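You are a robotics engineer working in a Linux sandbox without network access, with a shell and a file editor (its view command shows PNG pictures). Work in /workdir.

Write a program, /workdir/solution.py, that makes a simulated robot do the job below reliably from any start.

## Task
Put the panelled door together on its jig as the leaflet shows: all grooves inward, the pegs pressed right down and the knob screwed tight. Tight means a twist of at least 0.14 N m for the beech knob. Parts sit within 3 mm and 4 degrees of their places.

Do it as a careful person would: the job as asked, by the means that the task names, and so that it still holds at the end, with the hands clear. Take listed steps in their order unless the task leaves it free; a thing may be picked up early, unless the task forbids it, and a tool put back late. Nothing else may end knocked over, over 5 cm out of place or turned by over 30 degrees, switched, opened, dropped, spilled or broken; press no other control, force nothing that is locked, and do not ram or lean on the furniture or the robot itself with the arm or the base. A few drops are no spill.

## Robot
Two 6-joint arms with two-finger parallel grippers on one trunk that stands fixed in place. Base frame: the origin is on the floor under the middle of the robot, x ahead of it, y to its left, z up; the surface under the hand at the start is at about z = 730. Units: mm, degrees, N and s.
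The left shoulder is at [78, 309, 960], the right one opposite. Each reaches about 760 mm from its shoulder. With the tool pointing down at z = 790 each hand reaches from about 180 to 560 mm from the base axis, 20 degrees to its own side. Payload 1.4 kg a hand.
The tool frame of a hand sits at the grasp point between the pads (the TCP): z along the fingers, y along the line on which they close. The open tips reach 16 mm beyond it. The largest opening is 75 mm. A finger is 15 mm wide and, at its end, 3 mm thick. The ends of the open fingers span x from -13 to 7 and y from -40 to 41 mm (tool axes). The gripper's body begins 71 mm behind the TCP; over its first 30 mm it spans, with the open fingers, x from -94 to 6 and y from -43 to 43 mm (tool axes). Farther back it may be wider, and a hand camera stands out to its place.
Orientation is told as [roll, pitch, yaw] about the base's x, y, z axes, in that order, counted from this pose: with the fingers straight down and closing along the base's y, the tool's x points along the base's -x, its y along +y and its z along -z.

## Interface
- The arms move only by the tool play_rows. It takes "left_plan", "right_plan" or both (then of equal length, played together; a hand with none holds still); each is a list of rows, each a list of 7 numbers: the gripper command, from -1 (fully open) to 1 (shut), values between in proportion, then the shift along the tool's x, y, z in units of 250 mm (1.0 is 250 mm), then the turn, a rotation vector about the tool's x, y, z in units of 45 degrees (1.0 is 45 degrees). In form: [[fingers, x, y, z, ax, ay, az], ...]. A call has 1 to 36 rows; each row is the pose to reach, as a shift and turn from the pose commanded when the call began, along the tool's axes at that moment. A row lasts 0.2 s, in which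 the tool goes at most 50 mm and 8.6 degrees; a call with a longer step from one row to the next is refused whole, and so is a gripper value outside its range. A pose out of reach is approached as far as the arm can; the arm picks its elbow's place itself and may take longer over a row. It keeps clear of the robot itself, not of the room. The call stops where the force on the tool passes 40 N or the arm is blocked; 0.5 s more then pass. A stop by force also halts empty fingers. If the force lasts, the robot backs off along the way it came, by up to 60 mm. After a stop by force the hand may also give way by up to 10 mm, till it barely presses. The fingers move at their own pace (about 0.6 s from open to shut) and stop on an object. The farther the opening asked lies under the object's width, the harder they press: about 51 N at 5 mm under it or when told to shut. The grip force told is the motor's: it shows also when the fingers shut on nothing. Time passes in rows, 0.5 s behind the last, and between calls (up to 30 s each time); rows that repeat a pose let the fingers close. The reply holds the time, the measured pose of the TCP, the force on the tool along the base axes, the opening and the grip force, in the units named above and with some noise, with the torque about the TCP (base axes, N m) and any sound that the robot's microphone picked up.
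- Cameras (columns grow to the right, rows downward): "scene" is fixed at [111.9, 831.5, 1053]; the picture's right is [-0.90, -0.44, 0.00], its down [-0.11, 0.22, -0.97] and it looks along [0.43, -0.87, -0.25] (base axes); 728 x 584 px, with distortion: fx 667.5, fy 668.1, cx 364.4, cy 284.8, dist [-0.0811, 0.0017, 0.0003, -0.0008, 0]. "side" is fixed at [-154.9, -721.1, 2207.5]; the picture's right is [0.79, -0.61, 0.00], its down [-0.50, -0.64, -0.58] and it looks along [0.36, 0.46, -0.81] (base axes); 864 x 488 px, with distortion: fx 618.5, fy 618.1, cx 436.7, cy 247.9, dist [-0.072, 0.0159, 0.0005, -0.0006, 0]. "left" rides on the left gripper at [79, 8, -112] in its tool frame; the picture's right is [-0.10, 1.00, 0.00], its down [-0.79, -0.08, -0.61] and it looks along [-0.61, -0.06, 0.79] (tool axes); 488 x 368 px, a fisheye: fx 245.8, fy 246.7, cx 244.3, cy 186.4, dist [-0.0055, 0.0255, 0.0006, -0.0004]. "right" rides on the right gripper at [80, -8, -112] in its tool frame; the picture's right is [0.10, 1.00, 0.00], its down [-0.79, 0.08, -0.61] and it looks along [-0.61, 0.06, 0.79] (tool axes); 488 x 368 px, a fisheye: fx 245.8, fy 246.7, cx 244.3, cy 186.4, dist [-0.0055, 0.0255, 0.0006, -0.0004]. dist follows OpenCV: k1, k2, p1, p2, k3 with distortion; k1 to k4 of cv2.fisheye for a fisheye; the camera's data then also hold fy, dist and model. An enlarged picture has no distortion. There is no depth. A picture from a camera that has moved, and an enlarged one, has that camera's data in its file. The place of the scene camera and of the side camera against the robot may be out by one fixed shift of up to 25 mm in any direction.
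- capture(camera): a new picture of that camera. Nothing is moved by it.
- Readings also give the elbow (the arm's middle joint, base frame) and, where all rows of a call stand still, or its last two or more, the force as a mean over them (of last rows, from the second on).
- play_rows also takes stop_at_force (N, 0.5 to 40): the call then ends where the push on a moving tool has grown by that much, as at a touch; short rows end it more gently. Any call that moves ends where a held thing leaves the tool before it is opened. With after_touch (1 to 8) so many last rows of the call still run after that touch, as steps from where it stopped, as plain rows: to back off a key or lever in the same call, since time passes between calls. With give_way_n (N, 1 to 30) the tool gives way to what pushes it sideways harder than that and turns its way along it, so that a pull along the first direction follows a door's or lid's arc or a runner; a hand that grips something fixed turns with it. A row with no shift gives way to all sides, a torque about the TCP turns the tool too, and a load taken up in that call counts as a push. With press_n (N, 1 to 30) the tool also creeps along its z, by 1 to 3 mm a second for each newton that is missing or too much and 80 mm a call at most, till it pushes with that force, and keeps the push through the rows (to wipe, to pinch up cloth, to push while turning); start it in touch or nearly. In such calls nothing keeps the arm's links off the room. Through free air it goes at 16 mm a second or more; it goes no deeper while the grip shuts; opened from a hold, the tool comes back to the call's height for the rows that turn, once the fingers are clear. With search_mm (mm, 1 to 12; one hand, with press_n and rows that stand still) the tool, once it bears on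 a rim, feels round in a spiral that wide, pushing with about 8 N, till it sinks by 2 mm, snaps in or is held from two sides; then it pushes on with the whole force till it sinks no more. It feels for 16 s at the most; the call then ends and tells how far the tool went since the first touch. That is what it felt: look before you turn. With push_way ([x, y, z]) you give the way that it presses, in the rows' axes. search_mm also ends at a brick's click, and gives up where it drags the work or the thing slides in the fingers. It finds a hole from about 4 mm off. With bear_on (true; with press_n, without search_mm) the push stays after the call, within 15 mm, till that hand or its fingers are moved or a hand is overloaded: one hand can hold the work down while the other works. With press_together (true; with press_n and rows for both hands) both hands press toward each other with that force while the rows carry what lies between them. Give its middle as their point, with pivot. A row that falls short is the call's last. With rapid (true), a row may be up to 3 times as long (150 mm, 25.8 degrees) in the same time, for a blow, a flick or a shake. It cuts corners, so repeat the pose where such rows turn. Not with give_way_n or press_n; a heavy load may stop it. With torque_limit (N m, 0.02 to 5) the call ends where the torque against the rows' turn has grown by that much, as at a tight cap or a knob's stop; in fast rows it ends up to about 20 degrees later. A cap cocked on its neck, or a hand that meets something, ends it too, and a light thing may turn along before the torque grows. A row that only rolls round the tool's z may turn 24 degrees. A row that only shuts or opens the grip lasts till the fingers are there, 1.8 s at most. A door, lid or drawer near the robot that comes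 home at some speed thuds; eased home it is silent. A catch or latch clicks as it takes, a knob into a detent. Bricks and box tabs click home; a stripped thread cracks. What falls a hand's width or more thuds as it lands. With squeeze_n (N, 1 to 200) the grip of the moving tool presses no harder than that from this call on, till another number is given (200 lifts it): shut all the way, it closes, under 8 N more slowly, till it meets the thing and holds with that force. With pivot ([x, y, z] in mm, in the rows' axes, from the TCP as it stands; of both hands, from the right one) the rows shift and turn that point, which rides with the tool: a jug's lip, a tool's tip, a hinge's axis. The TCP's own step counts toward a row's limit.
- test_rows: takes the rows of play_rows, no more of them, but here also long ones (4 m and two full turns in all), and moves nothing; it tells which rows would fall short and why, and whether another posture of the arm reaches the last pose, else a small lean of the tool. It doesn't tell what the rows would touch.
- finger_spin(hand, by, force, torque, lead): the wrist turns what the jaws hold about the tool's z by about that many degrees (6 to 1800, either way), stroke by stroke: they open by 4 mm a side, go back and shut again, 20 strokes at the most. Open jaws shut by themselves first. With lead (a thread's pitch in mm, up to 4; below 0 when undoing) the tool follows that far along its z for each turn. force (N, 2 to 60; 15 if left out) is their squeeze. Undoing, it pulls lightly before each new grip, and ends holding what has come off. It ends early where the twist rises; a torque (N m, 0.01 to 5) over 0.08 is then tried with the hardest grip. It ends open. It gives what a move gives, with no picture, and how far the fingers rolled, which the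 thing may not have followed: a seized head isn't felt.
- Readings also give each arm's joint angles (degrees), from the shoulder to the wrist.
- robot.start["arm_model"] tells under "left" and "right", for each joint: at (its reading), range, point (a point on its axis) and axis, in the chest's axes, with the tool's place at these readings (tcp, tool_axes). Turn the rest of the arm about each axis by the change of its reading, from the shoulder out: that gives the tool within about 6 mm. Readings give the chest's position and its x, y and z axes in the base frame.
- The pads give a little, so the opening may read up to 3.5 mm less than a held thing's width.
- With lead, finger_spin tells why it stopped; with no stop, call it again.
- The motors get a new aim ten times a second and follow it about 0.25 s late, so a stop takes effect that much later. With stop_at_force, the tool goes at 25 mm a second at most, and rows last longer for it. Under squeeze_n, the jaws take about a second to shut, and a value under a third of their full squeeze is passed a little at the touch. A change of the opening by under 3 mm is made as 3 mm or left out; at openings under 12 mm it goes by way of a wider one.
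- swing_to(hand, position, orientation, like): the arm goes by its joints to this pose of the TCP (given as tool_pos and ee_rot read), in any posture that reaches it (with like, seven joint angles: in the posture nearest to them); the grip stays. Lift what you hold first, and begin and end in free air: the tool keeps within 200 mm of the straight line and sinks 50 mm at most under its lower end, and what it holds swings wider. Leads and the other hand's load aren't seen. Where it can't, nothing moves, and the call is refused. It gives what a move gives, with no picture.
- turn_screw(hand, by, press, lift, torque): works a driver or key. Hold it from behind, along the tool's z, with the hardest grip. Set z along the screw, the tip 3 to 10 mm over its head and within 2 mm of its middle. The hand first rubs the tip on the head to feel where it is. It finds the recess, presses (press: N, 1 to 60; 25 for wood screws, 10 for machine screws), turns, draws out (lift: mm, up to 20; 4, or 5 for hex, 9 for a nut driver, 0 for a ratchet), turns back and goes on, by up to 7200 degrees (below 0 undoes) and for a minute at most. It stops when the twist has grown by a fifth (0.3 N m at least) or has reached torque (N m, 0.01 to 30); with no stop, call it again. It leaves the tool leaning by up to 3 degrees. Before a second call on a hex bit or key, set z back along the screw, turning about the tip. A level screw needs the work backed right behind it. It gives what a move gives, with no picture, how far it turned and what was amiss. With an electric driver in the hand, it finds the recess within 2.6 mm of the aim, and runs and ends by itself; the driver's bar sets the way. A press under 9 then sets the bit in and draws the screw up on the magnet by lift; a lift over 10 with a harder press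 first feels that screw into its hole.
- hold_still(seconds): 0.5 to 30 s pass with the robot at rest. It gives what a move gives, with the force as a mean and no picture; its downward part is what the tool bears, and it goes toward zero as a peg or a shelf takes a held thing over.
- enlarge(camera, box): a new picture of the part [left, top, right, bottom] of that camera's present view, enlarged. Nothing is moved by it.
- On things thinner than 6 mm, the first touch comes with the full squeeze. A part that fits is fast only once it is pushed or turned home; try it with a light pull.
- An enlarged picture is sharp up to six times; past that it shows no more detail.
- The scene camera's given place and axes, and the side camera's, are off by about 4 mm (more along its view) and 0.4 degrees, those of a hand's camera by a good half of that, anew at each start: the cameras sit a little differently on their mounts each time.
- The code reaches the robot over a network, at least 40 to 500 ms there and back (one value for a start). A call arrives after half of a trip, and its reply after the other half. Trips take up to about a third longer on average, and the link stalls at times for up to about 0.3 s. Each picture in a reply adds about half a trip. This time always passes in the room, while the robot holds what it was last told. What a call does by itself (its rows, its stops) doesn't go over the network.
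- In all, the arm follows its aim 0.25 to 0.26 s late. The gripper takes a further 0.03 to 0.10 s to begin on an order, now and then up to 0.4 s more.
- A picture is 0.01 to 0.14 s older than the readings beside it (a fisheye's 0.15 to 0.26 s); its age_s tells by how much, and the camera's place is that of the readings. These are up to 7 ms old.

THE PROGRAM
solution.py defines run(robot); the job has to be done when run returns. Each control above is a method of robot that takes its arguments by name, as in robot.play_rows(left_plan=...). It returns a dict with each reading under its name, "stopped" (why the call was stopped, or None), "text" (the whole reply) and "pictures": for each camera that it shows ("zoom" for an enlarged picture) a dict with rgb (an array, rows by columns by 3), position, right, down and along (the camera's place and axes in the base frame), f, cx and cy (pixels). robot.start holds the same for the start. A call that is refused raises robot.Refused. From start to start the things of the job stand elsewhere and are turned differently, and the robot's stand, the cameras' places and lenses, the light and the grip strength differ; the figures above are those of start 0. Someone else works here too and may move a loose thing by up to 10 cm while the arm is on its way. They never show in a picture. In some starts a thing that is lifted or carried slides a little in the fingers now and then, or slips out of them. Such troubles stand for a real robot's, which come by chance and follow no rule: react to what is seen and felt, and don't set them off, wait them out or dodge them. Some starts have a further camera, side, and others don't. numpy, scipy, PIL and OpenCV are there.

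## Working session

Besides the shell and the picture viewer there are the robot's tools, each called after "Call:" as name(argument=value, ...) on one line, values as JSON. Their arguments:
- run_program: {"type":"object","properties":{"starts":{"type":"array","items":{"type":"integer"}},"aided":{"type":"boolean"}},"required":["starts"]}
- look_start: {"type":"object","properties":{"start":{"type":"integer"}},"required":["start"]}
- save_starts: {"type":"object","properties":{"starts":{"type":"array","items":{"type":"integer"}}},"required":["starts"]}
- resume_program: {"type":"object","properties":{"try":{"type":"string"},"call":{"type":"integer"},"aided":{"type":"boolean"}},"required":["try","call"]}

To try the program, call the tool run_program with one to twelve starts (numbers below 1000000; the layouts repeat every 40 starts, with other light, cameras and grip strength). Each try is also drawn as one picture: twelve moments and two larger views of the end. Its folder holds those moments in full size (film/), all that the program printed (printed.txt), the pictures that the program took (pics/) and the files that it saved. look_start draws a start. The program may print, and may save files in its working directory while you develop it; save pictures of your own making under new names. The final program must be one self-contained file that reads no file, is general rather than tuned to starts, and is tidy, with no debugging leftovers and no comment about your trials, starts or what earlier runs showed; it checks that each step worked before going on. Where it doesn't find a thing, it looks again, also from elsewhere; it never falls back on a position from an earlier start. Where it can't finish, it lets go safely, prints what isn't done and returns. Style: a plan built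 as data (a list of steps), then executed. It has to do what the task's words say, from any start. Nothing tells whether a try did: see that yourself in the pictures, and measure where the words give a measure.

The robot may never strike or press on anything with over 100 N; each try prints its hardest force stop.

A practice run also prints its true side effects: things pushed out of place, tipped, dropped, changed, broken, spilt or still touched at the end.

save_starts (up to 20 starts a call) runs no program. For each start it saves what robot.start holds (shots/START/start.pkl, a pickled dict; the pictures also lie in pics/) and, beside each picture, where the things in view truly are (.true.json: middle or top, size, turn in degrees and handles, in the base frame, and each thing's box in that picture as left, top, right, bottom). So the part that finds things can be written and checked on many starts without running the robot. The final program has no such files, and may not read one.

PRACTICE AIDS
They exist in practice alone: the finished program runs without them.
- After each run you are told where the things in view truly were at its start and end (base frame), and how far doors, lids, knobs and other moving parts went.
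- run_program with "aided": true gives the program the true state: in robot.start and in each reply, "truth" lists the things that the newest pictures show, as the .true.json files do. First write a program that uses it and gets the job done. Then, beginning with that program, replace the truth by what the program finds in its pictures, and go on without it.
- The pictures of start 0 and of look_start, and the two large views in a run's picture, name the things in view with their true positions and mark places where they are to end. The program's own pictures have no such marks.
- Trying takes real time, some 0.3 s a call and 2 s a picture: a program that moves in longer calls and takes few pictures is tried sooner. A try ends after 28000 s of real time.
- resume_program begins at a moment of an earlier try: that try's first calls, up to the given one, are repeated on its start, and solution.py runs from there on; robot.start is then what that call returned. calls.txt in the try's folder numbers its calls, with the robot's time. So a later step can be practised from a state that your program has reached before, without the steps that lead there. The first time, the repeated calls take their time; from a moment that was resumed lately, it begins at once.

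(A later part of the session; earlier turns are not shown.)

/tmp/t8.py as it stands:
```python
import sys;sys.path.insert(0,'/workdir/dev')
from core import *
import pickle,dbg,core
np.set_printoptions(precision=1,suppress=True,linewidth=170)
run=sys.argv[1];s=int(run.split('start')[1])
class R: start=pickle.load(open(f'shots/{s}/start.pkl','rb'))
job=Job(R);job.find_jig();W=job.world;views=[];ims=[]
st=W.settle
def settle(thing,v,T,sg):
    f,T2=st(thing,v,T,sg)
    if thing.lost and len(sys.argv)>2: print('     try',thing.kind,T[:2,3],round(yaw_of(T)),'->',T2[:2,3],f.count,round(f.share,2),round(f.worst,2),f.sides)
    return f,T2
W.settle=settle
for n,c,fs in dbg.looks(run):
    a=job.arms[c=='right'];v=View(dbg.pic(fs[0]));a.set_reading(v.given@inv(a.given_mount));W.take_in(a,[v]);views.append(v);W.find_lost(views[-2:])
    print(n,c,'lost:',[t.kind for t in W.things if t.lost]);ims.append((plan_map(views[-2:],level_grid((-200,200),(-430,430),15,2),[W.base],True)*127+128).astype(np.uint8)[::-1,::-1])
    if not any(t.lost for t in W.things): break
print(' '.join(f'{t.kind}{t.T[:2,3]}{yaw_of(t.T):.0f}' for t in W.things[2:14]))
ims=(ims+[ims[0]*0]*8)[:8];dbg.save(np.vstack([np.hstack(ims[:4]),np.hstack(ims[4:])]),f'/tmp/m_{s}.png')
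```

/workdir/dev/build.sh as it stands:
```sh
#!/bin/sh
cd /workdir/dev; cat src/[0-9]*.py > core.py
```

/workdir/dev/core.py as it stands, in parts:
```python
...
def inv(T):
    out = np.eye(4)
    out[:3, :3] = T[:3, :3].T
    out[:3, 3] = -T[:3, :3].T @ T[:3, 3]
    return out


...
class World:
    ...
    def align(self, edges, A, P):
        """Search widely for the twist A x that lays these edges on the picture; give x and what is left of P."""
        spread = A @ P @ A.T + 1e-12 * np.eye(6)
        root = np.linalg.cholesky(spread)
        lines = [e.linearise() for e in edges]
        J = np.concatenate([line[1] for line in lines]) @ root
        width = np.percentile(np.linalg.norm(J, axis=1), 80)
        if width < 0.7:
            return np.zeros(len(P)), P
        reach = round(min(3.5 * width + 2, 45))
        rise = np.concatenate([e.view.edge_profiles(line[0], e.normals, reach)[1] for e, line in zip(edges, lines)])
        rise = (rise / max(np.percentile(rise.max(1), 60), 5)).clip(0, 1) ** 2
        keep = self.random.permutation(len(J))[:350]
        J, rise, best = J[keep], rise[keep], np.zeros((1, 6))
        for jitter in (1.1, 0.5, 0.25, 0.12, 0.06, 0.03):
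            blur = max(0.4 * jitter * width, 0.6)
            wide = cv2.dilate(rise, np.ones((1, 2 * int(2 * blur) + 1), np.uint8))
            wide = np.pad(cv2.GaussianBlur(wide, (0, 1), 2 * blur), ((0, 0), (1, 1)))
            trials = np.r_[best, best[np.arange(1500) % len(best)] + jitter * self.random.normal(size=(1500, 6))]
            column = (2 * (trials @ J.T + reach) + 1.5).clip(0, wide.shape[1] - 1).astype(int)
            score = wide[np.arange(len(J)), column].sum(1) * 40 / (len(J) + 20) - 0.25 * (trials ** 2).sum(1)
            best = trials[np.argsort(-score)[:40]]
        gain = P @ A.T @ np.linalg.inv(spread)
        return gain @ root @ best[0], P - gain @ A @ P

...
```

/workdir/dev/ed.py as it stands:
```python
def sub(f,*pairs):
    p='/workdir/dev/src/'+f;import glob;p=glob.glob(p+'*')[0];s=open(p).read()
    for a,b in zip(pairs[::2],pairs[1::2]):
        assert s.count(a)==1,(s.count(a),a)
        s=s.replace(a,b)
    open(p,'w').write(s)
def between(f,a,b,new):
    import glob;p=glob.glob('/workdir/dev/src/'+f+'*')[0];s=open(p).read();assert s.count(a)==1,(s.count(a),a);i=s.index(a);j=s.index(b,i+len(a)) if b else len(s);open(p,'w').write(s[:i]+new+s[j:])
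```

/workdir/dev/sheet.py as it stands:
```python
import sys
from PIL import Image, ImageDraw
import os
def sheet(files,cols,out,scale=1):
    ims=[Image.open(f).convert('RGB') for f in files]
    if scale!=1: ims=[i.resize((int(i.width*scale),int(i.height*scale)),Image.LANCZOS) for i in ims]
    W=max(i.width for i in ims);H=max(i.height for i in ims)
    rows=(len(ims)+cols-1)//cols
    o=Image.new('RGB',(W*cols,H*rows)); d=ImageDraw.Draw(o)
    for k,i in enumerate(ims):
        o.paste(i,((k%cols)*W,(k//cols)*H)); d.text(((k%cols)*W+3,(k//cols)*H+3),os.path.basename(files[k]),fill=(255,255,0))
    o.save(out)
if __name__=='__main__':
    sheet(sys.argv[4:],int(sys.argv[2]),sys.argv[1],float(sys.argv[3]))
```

```bash
cd /workdir/dev; python3 - <<'E'
from ed import *
sub('4','''        spread = A @ P @ A.T + 1e-12 * np.eye(6)
        root = np.linalg.cholesky(spread)
''','''        lever = np.array([1, 1, 1, 200, 200, 200])[:, None]
        variance, axes = np.linalg.eigh((lever * A) @ P @ (lever * A).T)
        change = P @ (lever * A).T @ axes / np.sqrt(variance.clip(1e-6))    # of x, for one sigma along each axis
''',"for line in lines]) @ root","for line in lines]) @ A @ change",'''        gain = P @ A.T @ np.linalg.inv(spread)
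        return gain @ root @ best[0], P - gain @ A @ P''','''        return change @ best[0], P - change @ change.T''')
E
./build.sh; cd ..; export OMP_NUM_THREADS=1; python3 /tmp/t8.py 012_start2 v | grep 'muntin \[\|lost' | cut -c1-130 | head -40;python3 /tmp/t8.py 012_start5 v | grep 'knob \[\|lost' | cut -c1-130| head -30; python3 dev/sheet.py /tmp/o.png 1 1 /tmp/m_2.png /tmp/m_5.png
```

```text
7 left lost: ['knob stile', 'long muntin', 'short muntin', 'long panel', 'long panel', 'short panel', 'short panel', 'knob']
11 left lost: ['knob stile', 'long muntin', 'short muntin', 'long panel', 'long panel', 'short panel', 'short panel', 'knob']
14 left lost: ['long muntin', 'short muntin', 'long panel', 'long panel', 'short panel', 'short panel', 'knob']
19 right lost: ['long muntin', 'short muntin']
     try long muntin [-76. 290.] 90 -> [-76.4 290.6] 88 1.0 1.0 4
23 left lost: ['short muntin']
26 left lost: ['short muntin']
29 left lost: ['short muntin']
34 right lost: ['short muntin']
     try knob [-28. 324.] 0 -> [-27.3 323.9] 52 0.0 0.0 4
7 left lost: ['knob stile', 'long panel', 'long panel', 'short panel', 'short panel', 'knob']
     try knob [-28. 324.] 0 -> [-27.2 323.9] 97 0.08 0.0 4
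     try knob [146.  -4.] 0 -> [143.3   5.2] 46 0.13 0.0 3
     try knob [144. 148.] 0 -> [143.3 143.6] 48 0.44 0.0 4
12 right lost: ['knob stile', 'long panel', 'long panel', 'short panel', 'short panel', 'knob']
15 right lost: ['long panel', 'long panel', 'short panel', 'short panel', 'knob']
18 right lost: ['knob']
     try knob [-30. 326.] 0 -> [-30.1 325.7] 52 0.0 0.0 4
22 left lost: ['knob']
     try knob [-30. 324.] 0 -> [-34.5 316.7] 102 0.13 0.0 4
     try knob [-86. -20.] 0 -> [-86.8 -14.7] 92 0.0 0.0 4
     try knob [-102.   94.] 0 -> [-102.5   93.5] 58 0.0 0.0 4
25 left lost: ['knob']
     try knob [ -98. -110.] 0 -> [ -97.9 -103.3] 63 0.0 0.0 4
     try knob [-100.  -80.] 0 -> [-96.2 -83.5] 72 0.0 0.0 4
     try knob [ 18. 172.] 0 -> [ 24.3 170.1] 89 0.0 0.0 4
30 right lost: ['knob']
     try knob [ -98. -100.] 0 -> [ -99.3 -101.3] 58 0.19 0.0 4
     try knob [ -96. -130.] 0 -> [ -96.5 -126.5] 59 0.03 0.0 4
     try knob [ -94. -160.] 0 -> [ -97.1 -156.5] 55 0.04 0.0 4
33 right lost: ['knob']
```

View /tmp/o.png

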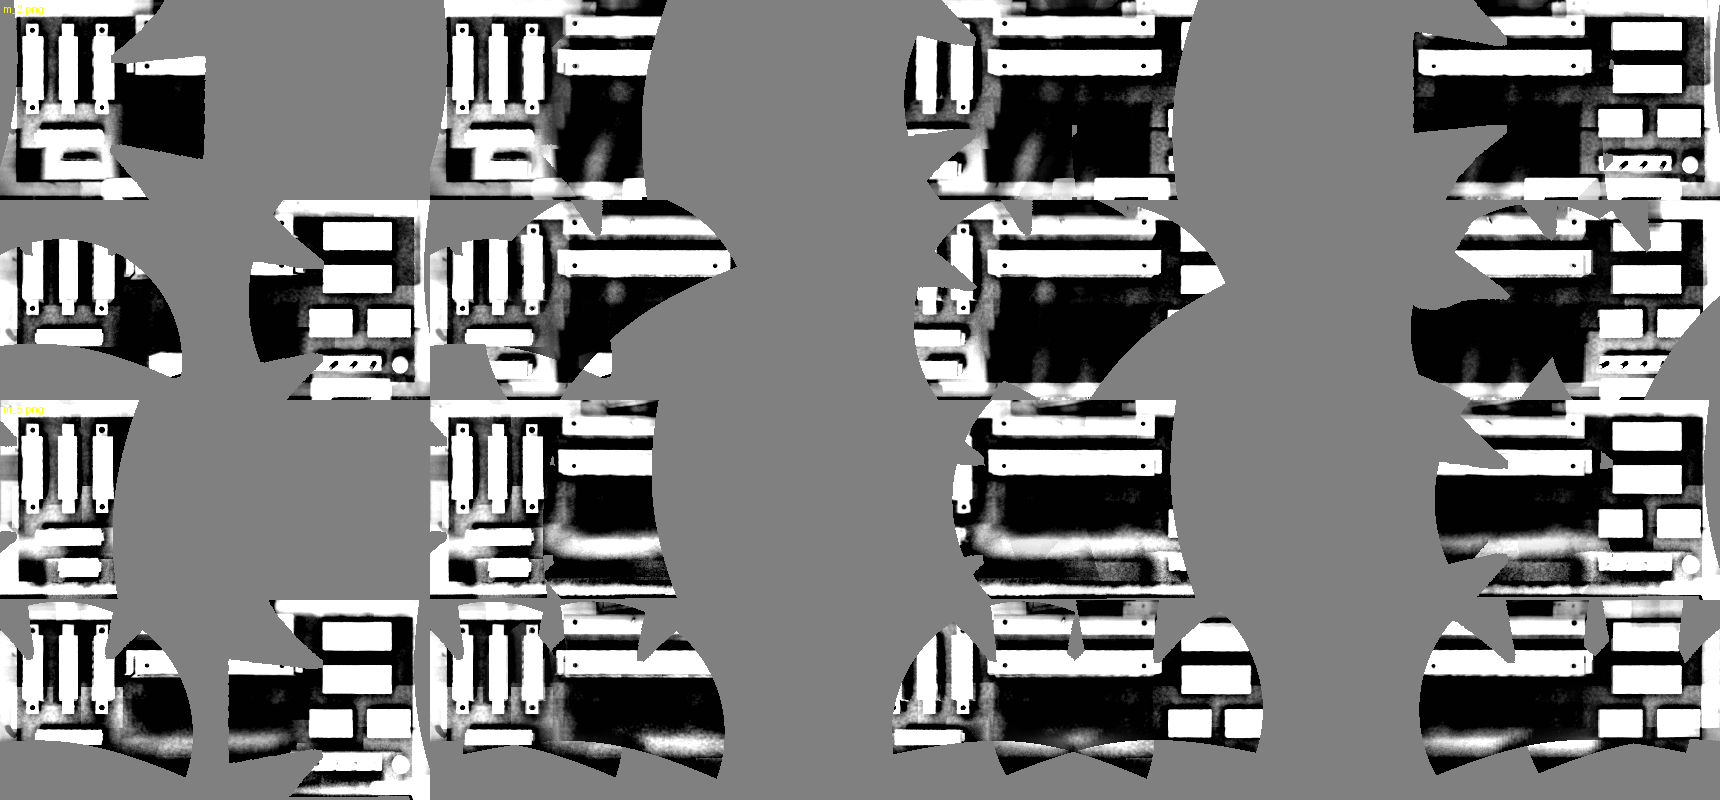

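```bash
cd /workdir; ls; ls dev dev/src; wc -l dev/src/*; cat dev/src/1_geometry.py dev/src/2_shapes.py
```

```text
dev
pics
runs
shots
solution.py
start0
dev:
__pycache__
ba.pkl
ba.py
bak
build.sh
cal0.py
core.py
dbg.py
ed.py
harness.py
kin.py
kin0.py
sheet.py
src
vis0.py

dev/src:
1_geometry.py
2_shapes.py
3_vision.py
4_filter.py
5_arm.py
6_job.py
  130 dev/src/1_geometry.py
  108 dev/src/2_shapes.py
  285 dev/src/3_vision.py
  332 dev/src/4_filter.py
  225 dev/src/5_arm.py
   65 dev/src/6_job.py
 1145 total
"""Assemble the panelled door on its jig.

All places are told in the frame of the jig board: origin in the middle of its top, x toward the
fence, z up; units are mm, degrees and N. The hand cameras fit models of the parts to the edges in
their pictures. One Kalman filter keeps the parts' poses and the arms' errors together, so every
look also calibrates the arm that took it. PLAN, at the end, lists the leaflet's steps.
"""
import itertools
import math

import cv2
import numpy as np

# ------------------------------------------------------------------ geometry and kinematics

RAD = math.pi / 180
TOOL_DOWN = np.diag([-1.0, 1.0, -1.0, 1.0])
JOINT_LIMITS = np.array([[-148, 173], [-88, 118], [2, 175], [-88, 88], [2, 178], [-118, 118]], float)
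JOINT_HOME = np.array([0, 0, 90, 90, 90, 0], float)


def pose(place=(0, 0, 0), turn=(0, 0, 0)):
    """The 4 x 4 pose with this place and rotation vector."""
    T = np.eye(4)
    T[:3, :3] = cv2.Rodrigues(np.asarray(turn, float) * RAD)[0]
    T[:3, 3] = place
    return T


def flat(x, y, yaw=0.0, z=0.0):
    return pose((x, y, z), (0, 0, yaw))


def inv(T):
    out = np.eye(4)
    out[:3, :3] = T[:3, :3].T
    out[:3, 3] = -T[:3, :3].T @ T[:3, 3]
    return out


def apply(T, points):
    return np.asarray(points, float) @ T[:3, :3].T + T[:3, 3]


def moved(T, x=0.0, y=0.0, z=0.0):
    out = T.copy()
    out[:3, 3] += (x, y, z)
    return out


def turn_of(T):
    return cv2.Rodrigues(np.ascontiguousarray(T[:3, :3]))[0].ravel() / RAD


def yaw_of(T):
    return math.atan2(T[1, 0] - T[0, 1], T[0, 0] + T[1, 1]) / RAD


def tilt_of(T):
    return math.acos(np.clip(T[2, 2], -1, 1)) / RAD


def wrap(angle, period=360.0):
    return (angle + period / 2) % period - period / 2


def unit(v):
    return v / (np.linalg.norm(v, axis=-1, keepdims=True) + 1e-12)


def adjoint(T):
    """Maps a small motion of frame T in its own axes (mm, degrees) to a twist about the origin."""
    R = T[:3, :3]
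    out = np.zeros((6, 6))
    out[:3, :3] = R
    out[:3, 3:] = np.cross(T[:3, 3], R.T).T * RAD
    out[3:, 3:] = R * RAD
    return out


def from_reading(place, angles):
    roll, pitch, yaw = angles
    return flat(place[0], place[1], yaw, place[2]) @ pose(turn=(0, pitch, 0)) @ pose(turn=(roll, 0, 0)) @ TOOL_DOWN


def to_reading(T):
    R = T @ TOOL_DOWN
    angles = math.atan2(R[2, 1], R[2, 2]), -math.asin(R[2, 0]), math.atan2(R[1, 0], R[0, 0])
    return T[:3, 3].tolist(), [a / RAD for a in angles]


def chain(side, q):
    """Tool pose, joint points and joint axes of an arm (side 1 is the left one) in the base frame."""
    points = np.array([[60, 0, 960], [80, 0, 960], [80, 0, 1224], [325, 0, 1284], [325, 0, 1210], [325, 0, 1210]], float)
    axes = np.array([[0, 0, -side], [0, 1, 0], [0, 1, 0], [0, 1, 0], [side, 0, 0], [0, 0, side]], float)
    T = pose((0, 300 * side, 0))
    for i in range(6):
        step = pose(turn=axes[i] * (q[i] - JOINT_HOME[i]))
        step[:3, 3] = points[i] - step[:3, :3] @ points[i]
        points[i], axes[i] = apply(T, points[i]), T[:3, :3] @ axes[i]
        T = T @ step
    return T @ moved(TOOL_DOWN, 281, 0, 1043.7), points, axes


def forward(side, q):
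    return chain(side, q)[0]


def inverse(side, T):
    """Joint angles for a tool pose in the base frame, or None beyond the arm's length."""
    x, z = T[:3, 0], T[:3, 2]
    wrist = T[:3, 3] - 166.3 * z - 44 * x - (60, 300 * side, 960)
    swing = math.atan2(wrist[1], wrist[0])
    out = np.array([math.cos(swing), math.sin(swing), 0])
    across = np.array([-out[1], out[0], 0])
    lean, pitch = math.asin(max(-1, min(1, z @ across))), math.atan2(-(z @ out), -z[2])
    r, h = math.hypot(wrist[0], wrist[1]) + 74 * math.sin(pitch) - 20, wrist[2] + 74 * math.cos(pitch)
    upper, fore = 264, math.hypot(245, 60)
    cosine = (r * r + h * h - upper ** 2 - fore ** 2) / (2 * upper * fore)
    if abs(cosine) > 1:
        return None
    bend = math.acos(cosine)
    shoulder = math.atan2(r, h) - math.atan2(fore * math.sin(bend), upper + fore * math.cos(bend))
    elbow = bend + math.atan2(60, 245)
    x0 = -out * math.cos(pitch) + (0, 0, math.sin(pitch))
    y0 = (across - z * math.sin(lean)) / math.cos(lean)
    roll = math.atan2(x @ y0, x @ x0)
    return np.array([-side * swing, shoulder, elbow, pitch - shoulder - elbow + math.pi,
                     math.pi / 2 + side * lean, -side * roll]) / RAD


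# ------------------------------------------------------------------ the parts and the gripper

DARK, SIDE, TOP, UNSURE = 0, 1, 2, -9    # how light a face looks


def ring(radius, z, count=16, x=0.0, y=0.0):
    a = np.arange(count) * 2 * math.pi / count
    return np.c_[x + radius * np.cos(a), y + radius * np.sin(a), np.full(count, float(z))]


class Shape:
    """A union of boxes (x0, x1, y0, y1, z0, z1, tone of the sides, tone of the top), long along x.

    Holes are (x, y, z, radius). A turned part also has a profile of (radius, z) and a tone.
    """

    def __init__(self, boxes, holes=(), profile=(), tone=TOP, period=180, step=4.0):
        table = np.array(boxes, float)
        self.boxes, self.tones = table[:, :6].reshape(-1, 3, 2), table[:, 6:].astype(int)
        self.bounds = np.stack([self.boxes[:, :, 0].min(0), self.boxes[:, :, 1].max(0)], 1)
        self.length, self.width, self.height = self.bounds[:, 1] - self.bounds[:, 0]
        self.holes, self.tone, self.period, self.round = holes, tone, period, bool(profile)
        self.skin = np.concatenate([ring(r, z, 48) for r, z in profile]) if profile else None
        self.edges, self.edge_ways = self.sample_edges(step)

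    def contains(self, points):
        p = points[:, None, :]
        return ((p > self.boxes[:, :, 0]) & (p < self.boxes[:, :, 1])).all(2).any(1)

    def sample_edges(self, step):
        """Points on the outer edges of the union, with the direction of each edge."""
        points, ways = [], []
        for box, axis in itertools.product(self.boxes, range(3)):
            a, b = (axis + 1) % 3, (axis + 2) % 3
            count = max(1, int((box[axis, 1] - box[axis, 0]) / step))
            for i, j in itertools.product((0, 1), repeat=2):
                p = np.zeros((count, 3))
                p[:, axis] = np.linspace(*box[axis], 2 * count + 1)[1::2]
                p[:, a], p[:, b] = box[a, i], box[b, j]
                around = [0.1 * (s * np.eye(3)[a] + t * np.eye(3)[b]) for s in (-1, 1) for t in (-1, 1)]
                p = p[sum(self.contains(p + d).astype(int) for d in around) == 1]
                points.append(p)
                ways.append(np.tile(np.eye(3)[axis], (len(p), 1)))
        return np.concatenate(points), np.concatenate(ways)


def block(x, y, z0, z1, side=SIDE, top=TOP):
    """A box; a single number for x or y is a half width."""
    x, y = ((-v, v) if np.isscalar(v) else sorted(v) for v in (x, y))
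    return (*x, *y, z0, z1, side, top)


def grooved(length, width, core, top=19.7):
    return [block(length, width, 0, 6.4, top=UNSURE), block(length, core, 6.4, 13.5, UNSURE), block(length, width, 13.5, top)]


def stile(groove_side):
    boxes = grooved(160, 19, (12 * groove_side, -19 * groove_side), 20)
    boxes += [block((150.5 * end, 160 * end), 19, 6.4, 13.5) for end in (-1, 1)]
    if groove_side < 0:
        boxes.append(block((STUD - 3, STUD + 3), 3, 20, 32, UNSURE, UNSURE))
    return Shape(boxes, [(x, 3 * groove_side, 20, 5.2) for x in (-PEG_Y, PEG_Y)], period=360)


def muntin(length):
    return Shape(grooved(length, 14.85, 8.3, 19.5) + [block(length + 5, 8.3, 7.8, 12.35)], step=3)


def panel(length):
    return Shape([block(length - 6.2, 21.6, 0, 7.8, UNSURE), block(length, 27.73, 7.8, 12.4),
                  block(length - 12, 16, 12.4, 18, TOP)])


STUD, PEG_Y, SHOULDER, TENON_END = 26.0, 138.0, 62.0, 89.7
PEG_RACK = [(-128, -205 - 38 * i) for i in range(4)]
SHAPES = {
    "board": Shape([block(173, 400, -20, 0, TOP, DARK)], step=10),
    "jig": Shape([block((89, 100), 174, 0, 11.8), block((55, 89), (160.7, 174), 0, 11.8),
                  block((55, 89), (-160.7, -174), 0, 11.8), block((-142, -114), (-333.3, -191), 0, 14.4)]),
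    "pedestal": Shape([block((-70, 163), 432, 790, 853, UNSURE, UNSURE)], step=500),
    "hinge stile": stile(1),
    "knob stile": stile(-1),
    "end rail": Shape(grooved(61.85, 19.95, (-19.95, 13)) + [block(TENON_END, (-9.6, 13.6), 7.8, 12.35)],
                      [(x, 2, 12.35, 5.9) for x in (-78.1, 78.1)], period=360),
    "middle rail": Shape(grooved(61.85, 17.9, 11) + [block(TENON_END, 11.6, 7.8, 12.35)]),
    "long muntin": muntin(63.7),
    "short muntin": muntin(37.7),
    "long panel": panel(68.63),
    "short panel": panel(42.66),
    "peg": Shape([block(5, 5, 0, 34, UNSURE, UNSURE)], profile=[(3.3, 0), (4.9, 3), (4.9, 31), (3.3, 34)], tone=DARK),
    "knob": Shape([block(15, 15, 0, 30, UNSURE, UNSURE)],
                  profile=[(12.5, 13), (14.9, 17), (14.9, 22), (12.5, 26.5), (8, 29), (2, 30)]),
}

# Cross-sections of a finger from its tip back: tool z, the span in tool x, the thickness.
FINGER = np.array([[16, -2, 7, 2.5], [8, -10, 7, 4.5], [0, -18, 7, 6], [-19, -35, 7, 10.5],
                   [-35, -55, 7, 17], [-45, -90, 8, 25], [-52, -94, 8, 28], [-60, -94, 8, 28]])
TIP = 16.0
# The two outlines of an open finger that meet at its tip, as the hand's camera sees them.
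FINGER_OUTLINES = [((-7, 37.3, 10), (-24, 37.9, -7)), ((7, 40, 13), (7, 43.1, -4))]


def finger_corners(gap, sign):
    """The four corners of each cross-section of one finger, in the tool frame."""
    return np.array([[(x, sign * (gap / 2 + y), z) for x in (back, front) for y in (0, thick)]
                     for z, back, front, thick in FINGER])
```

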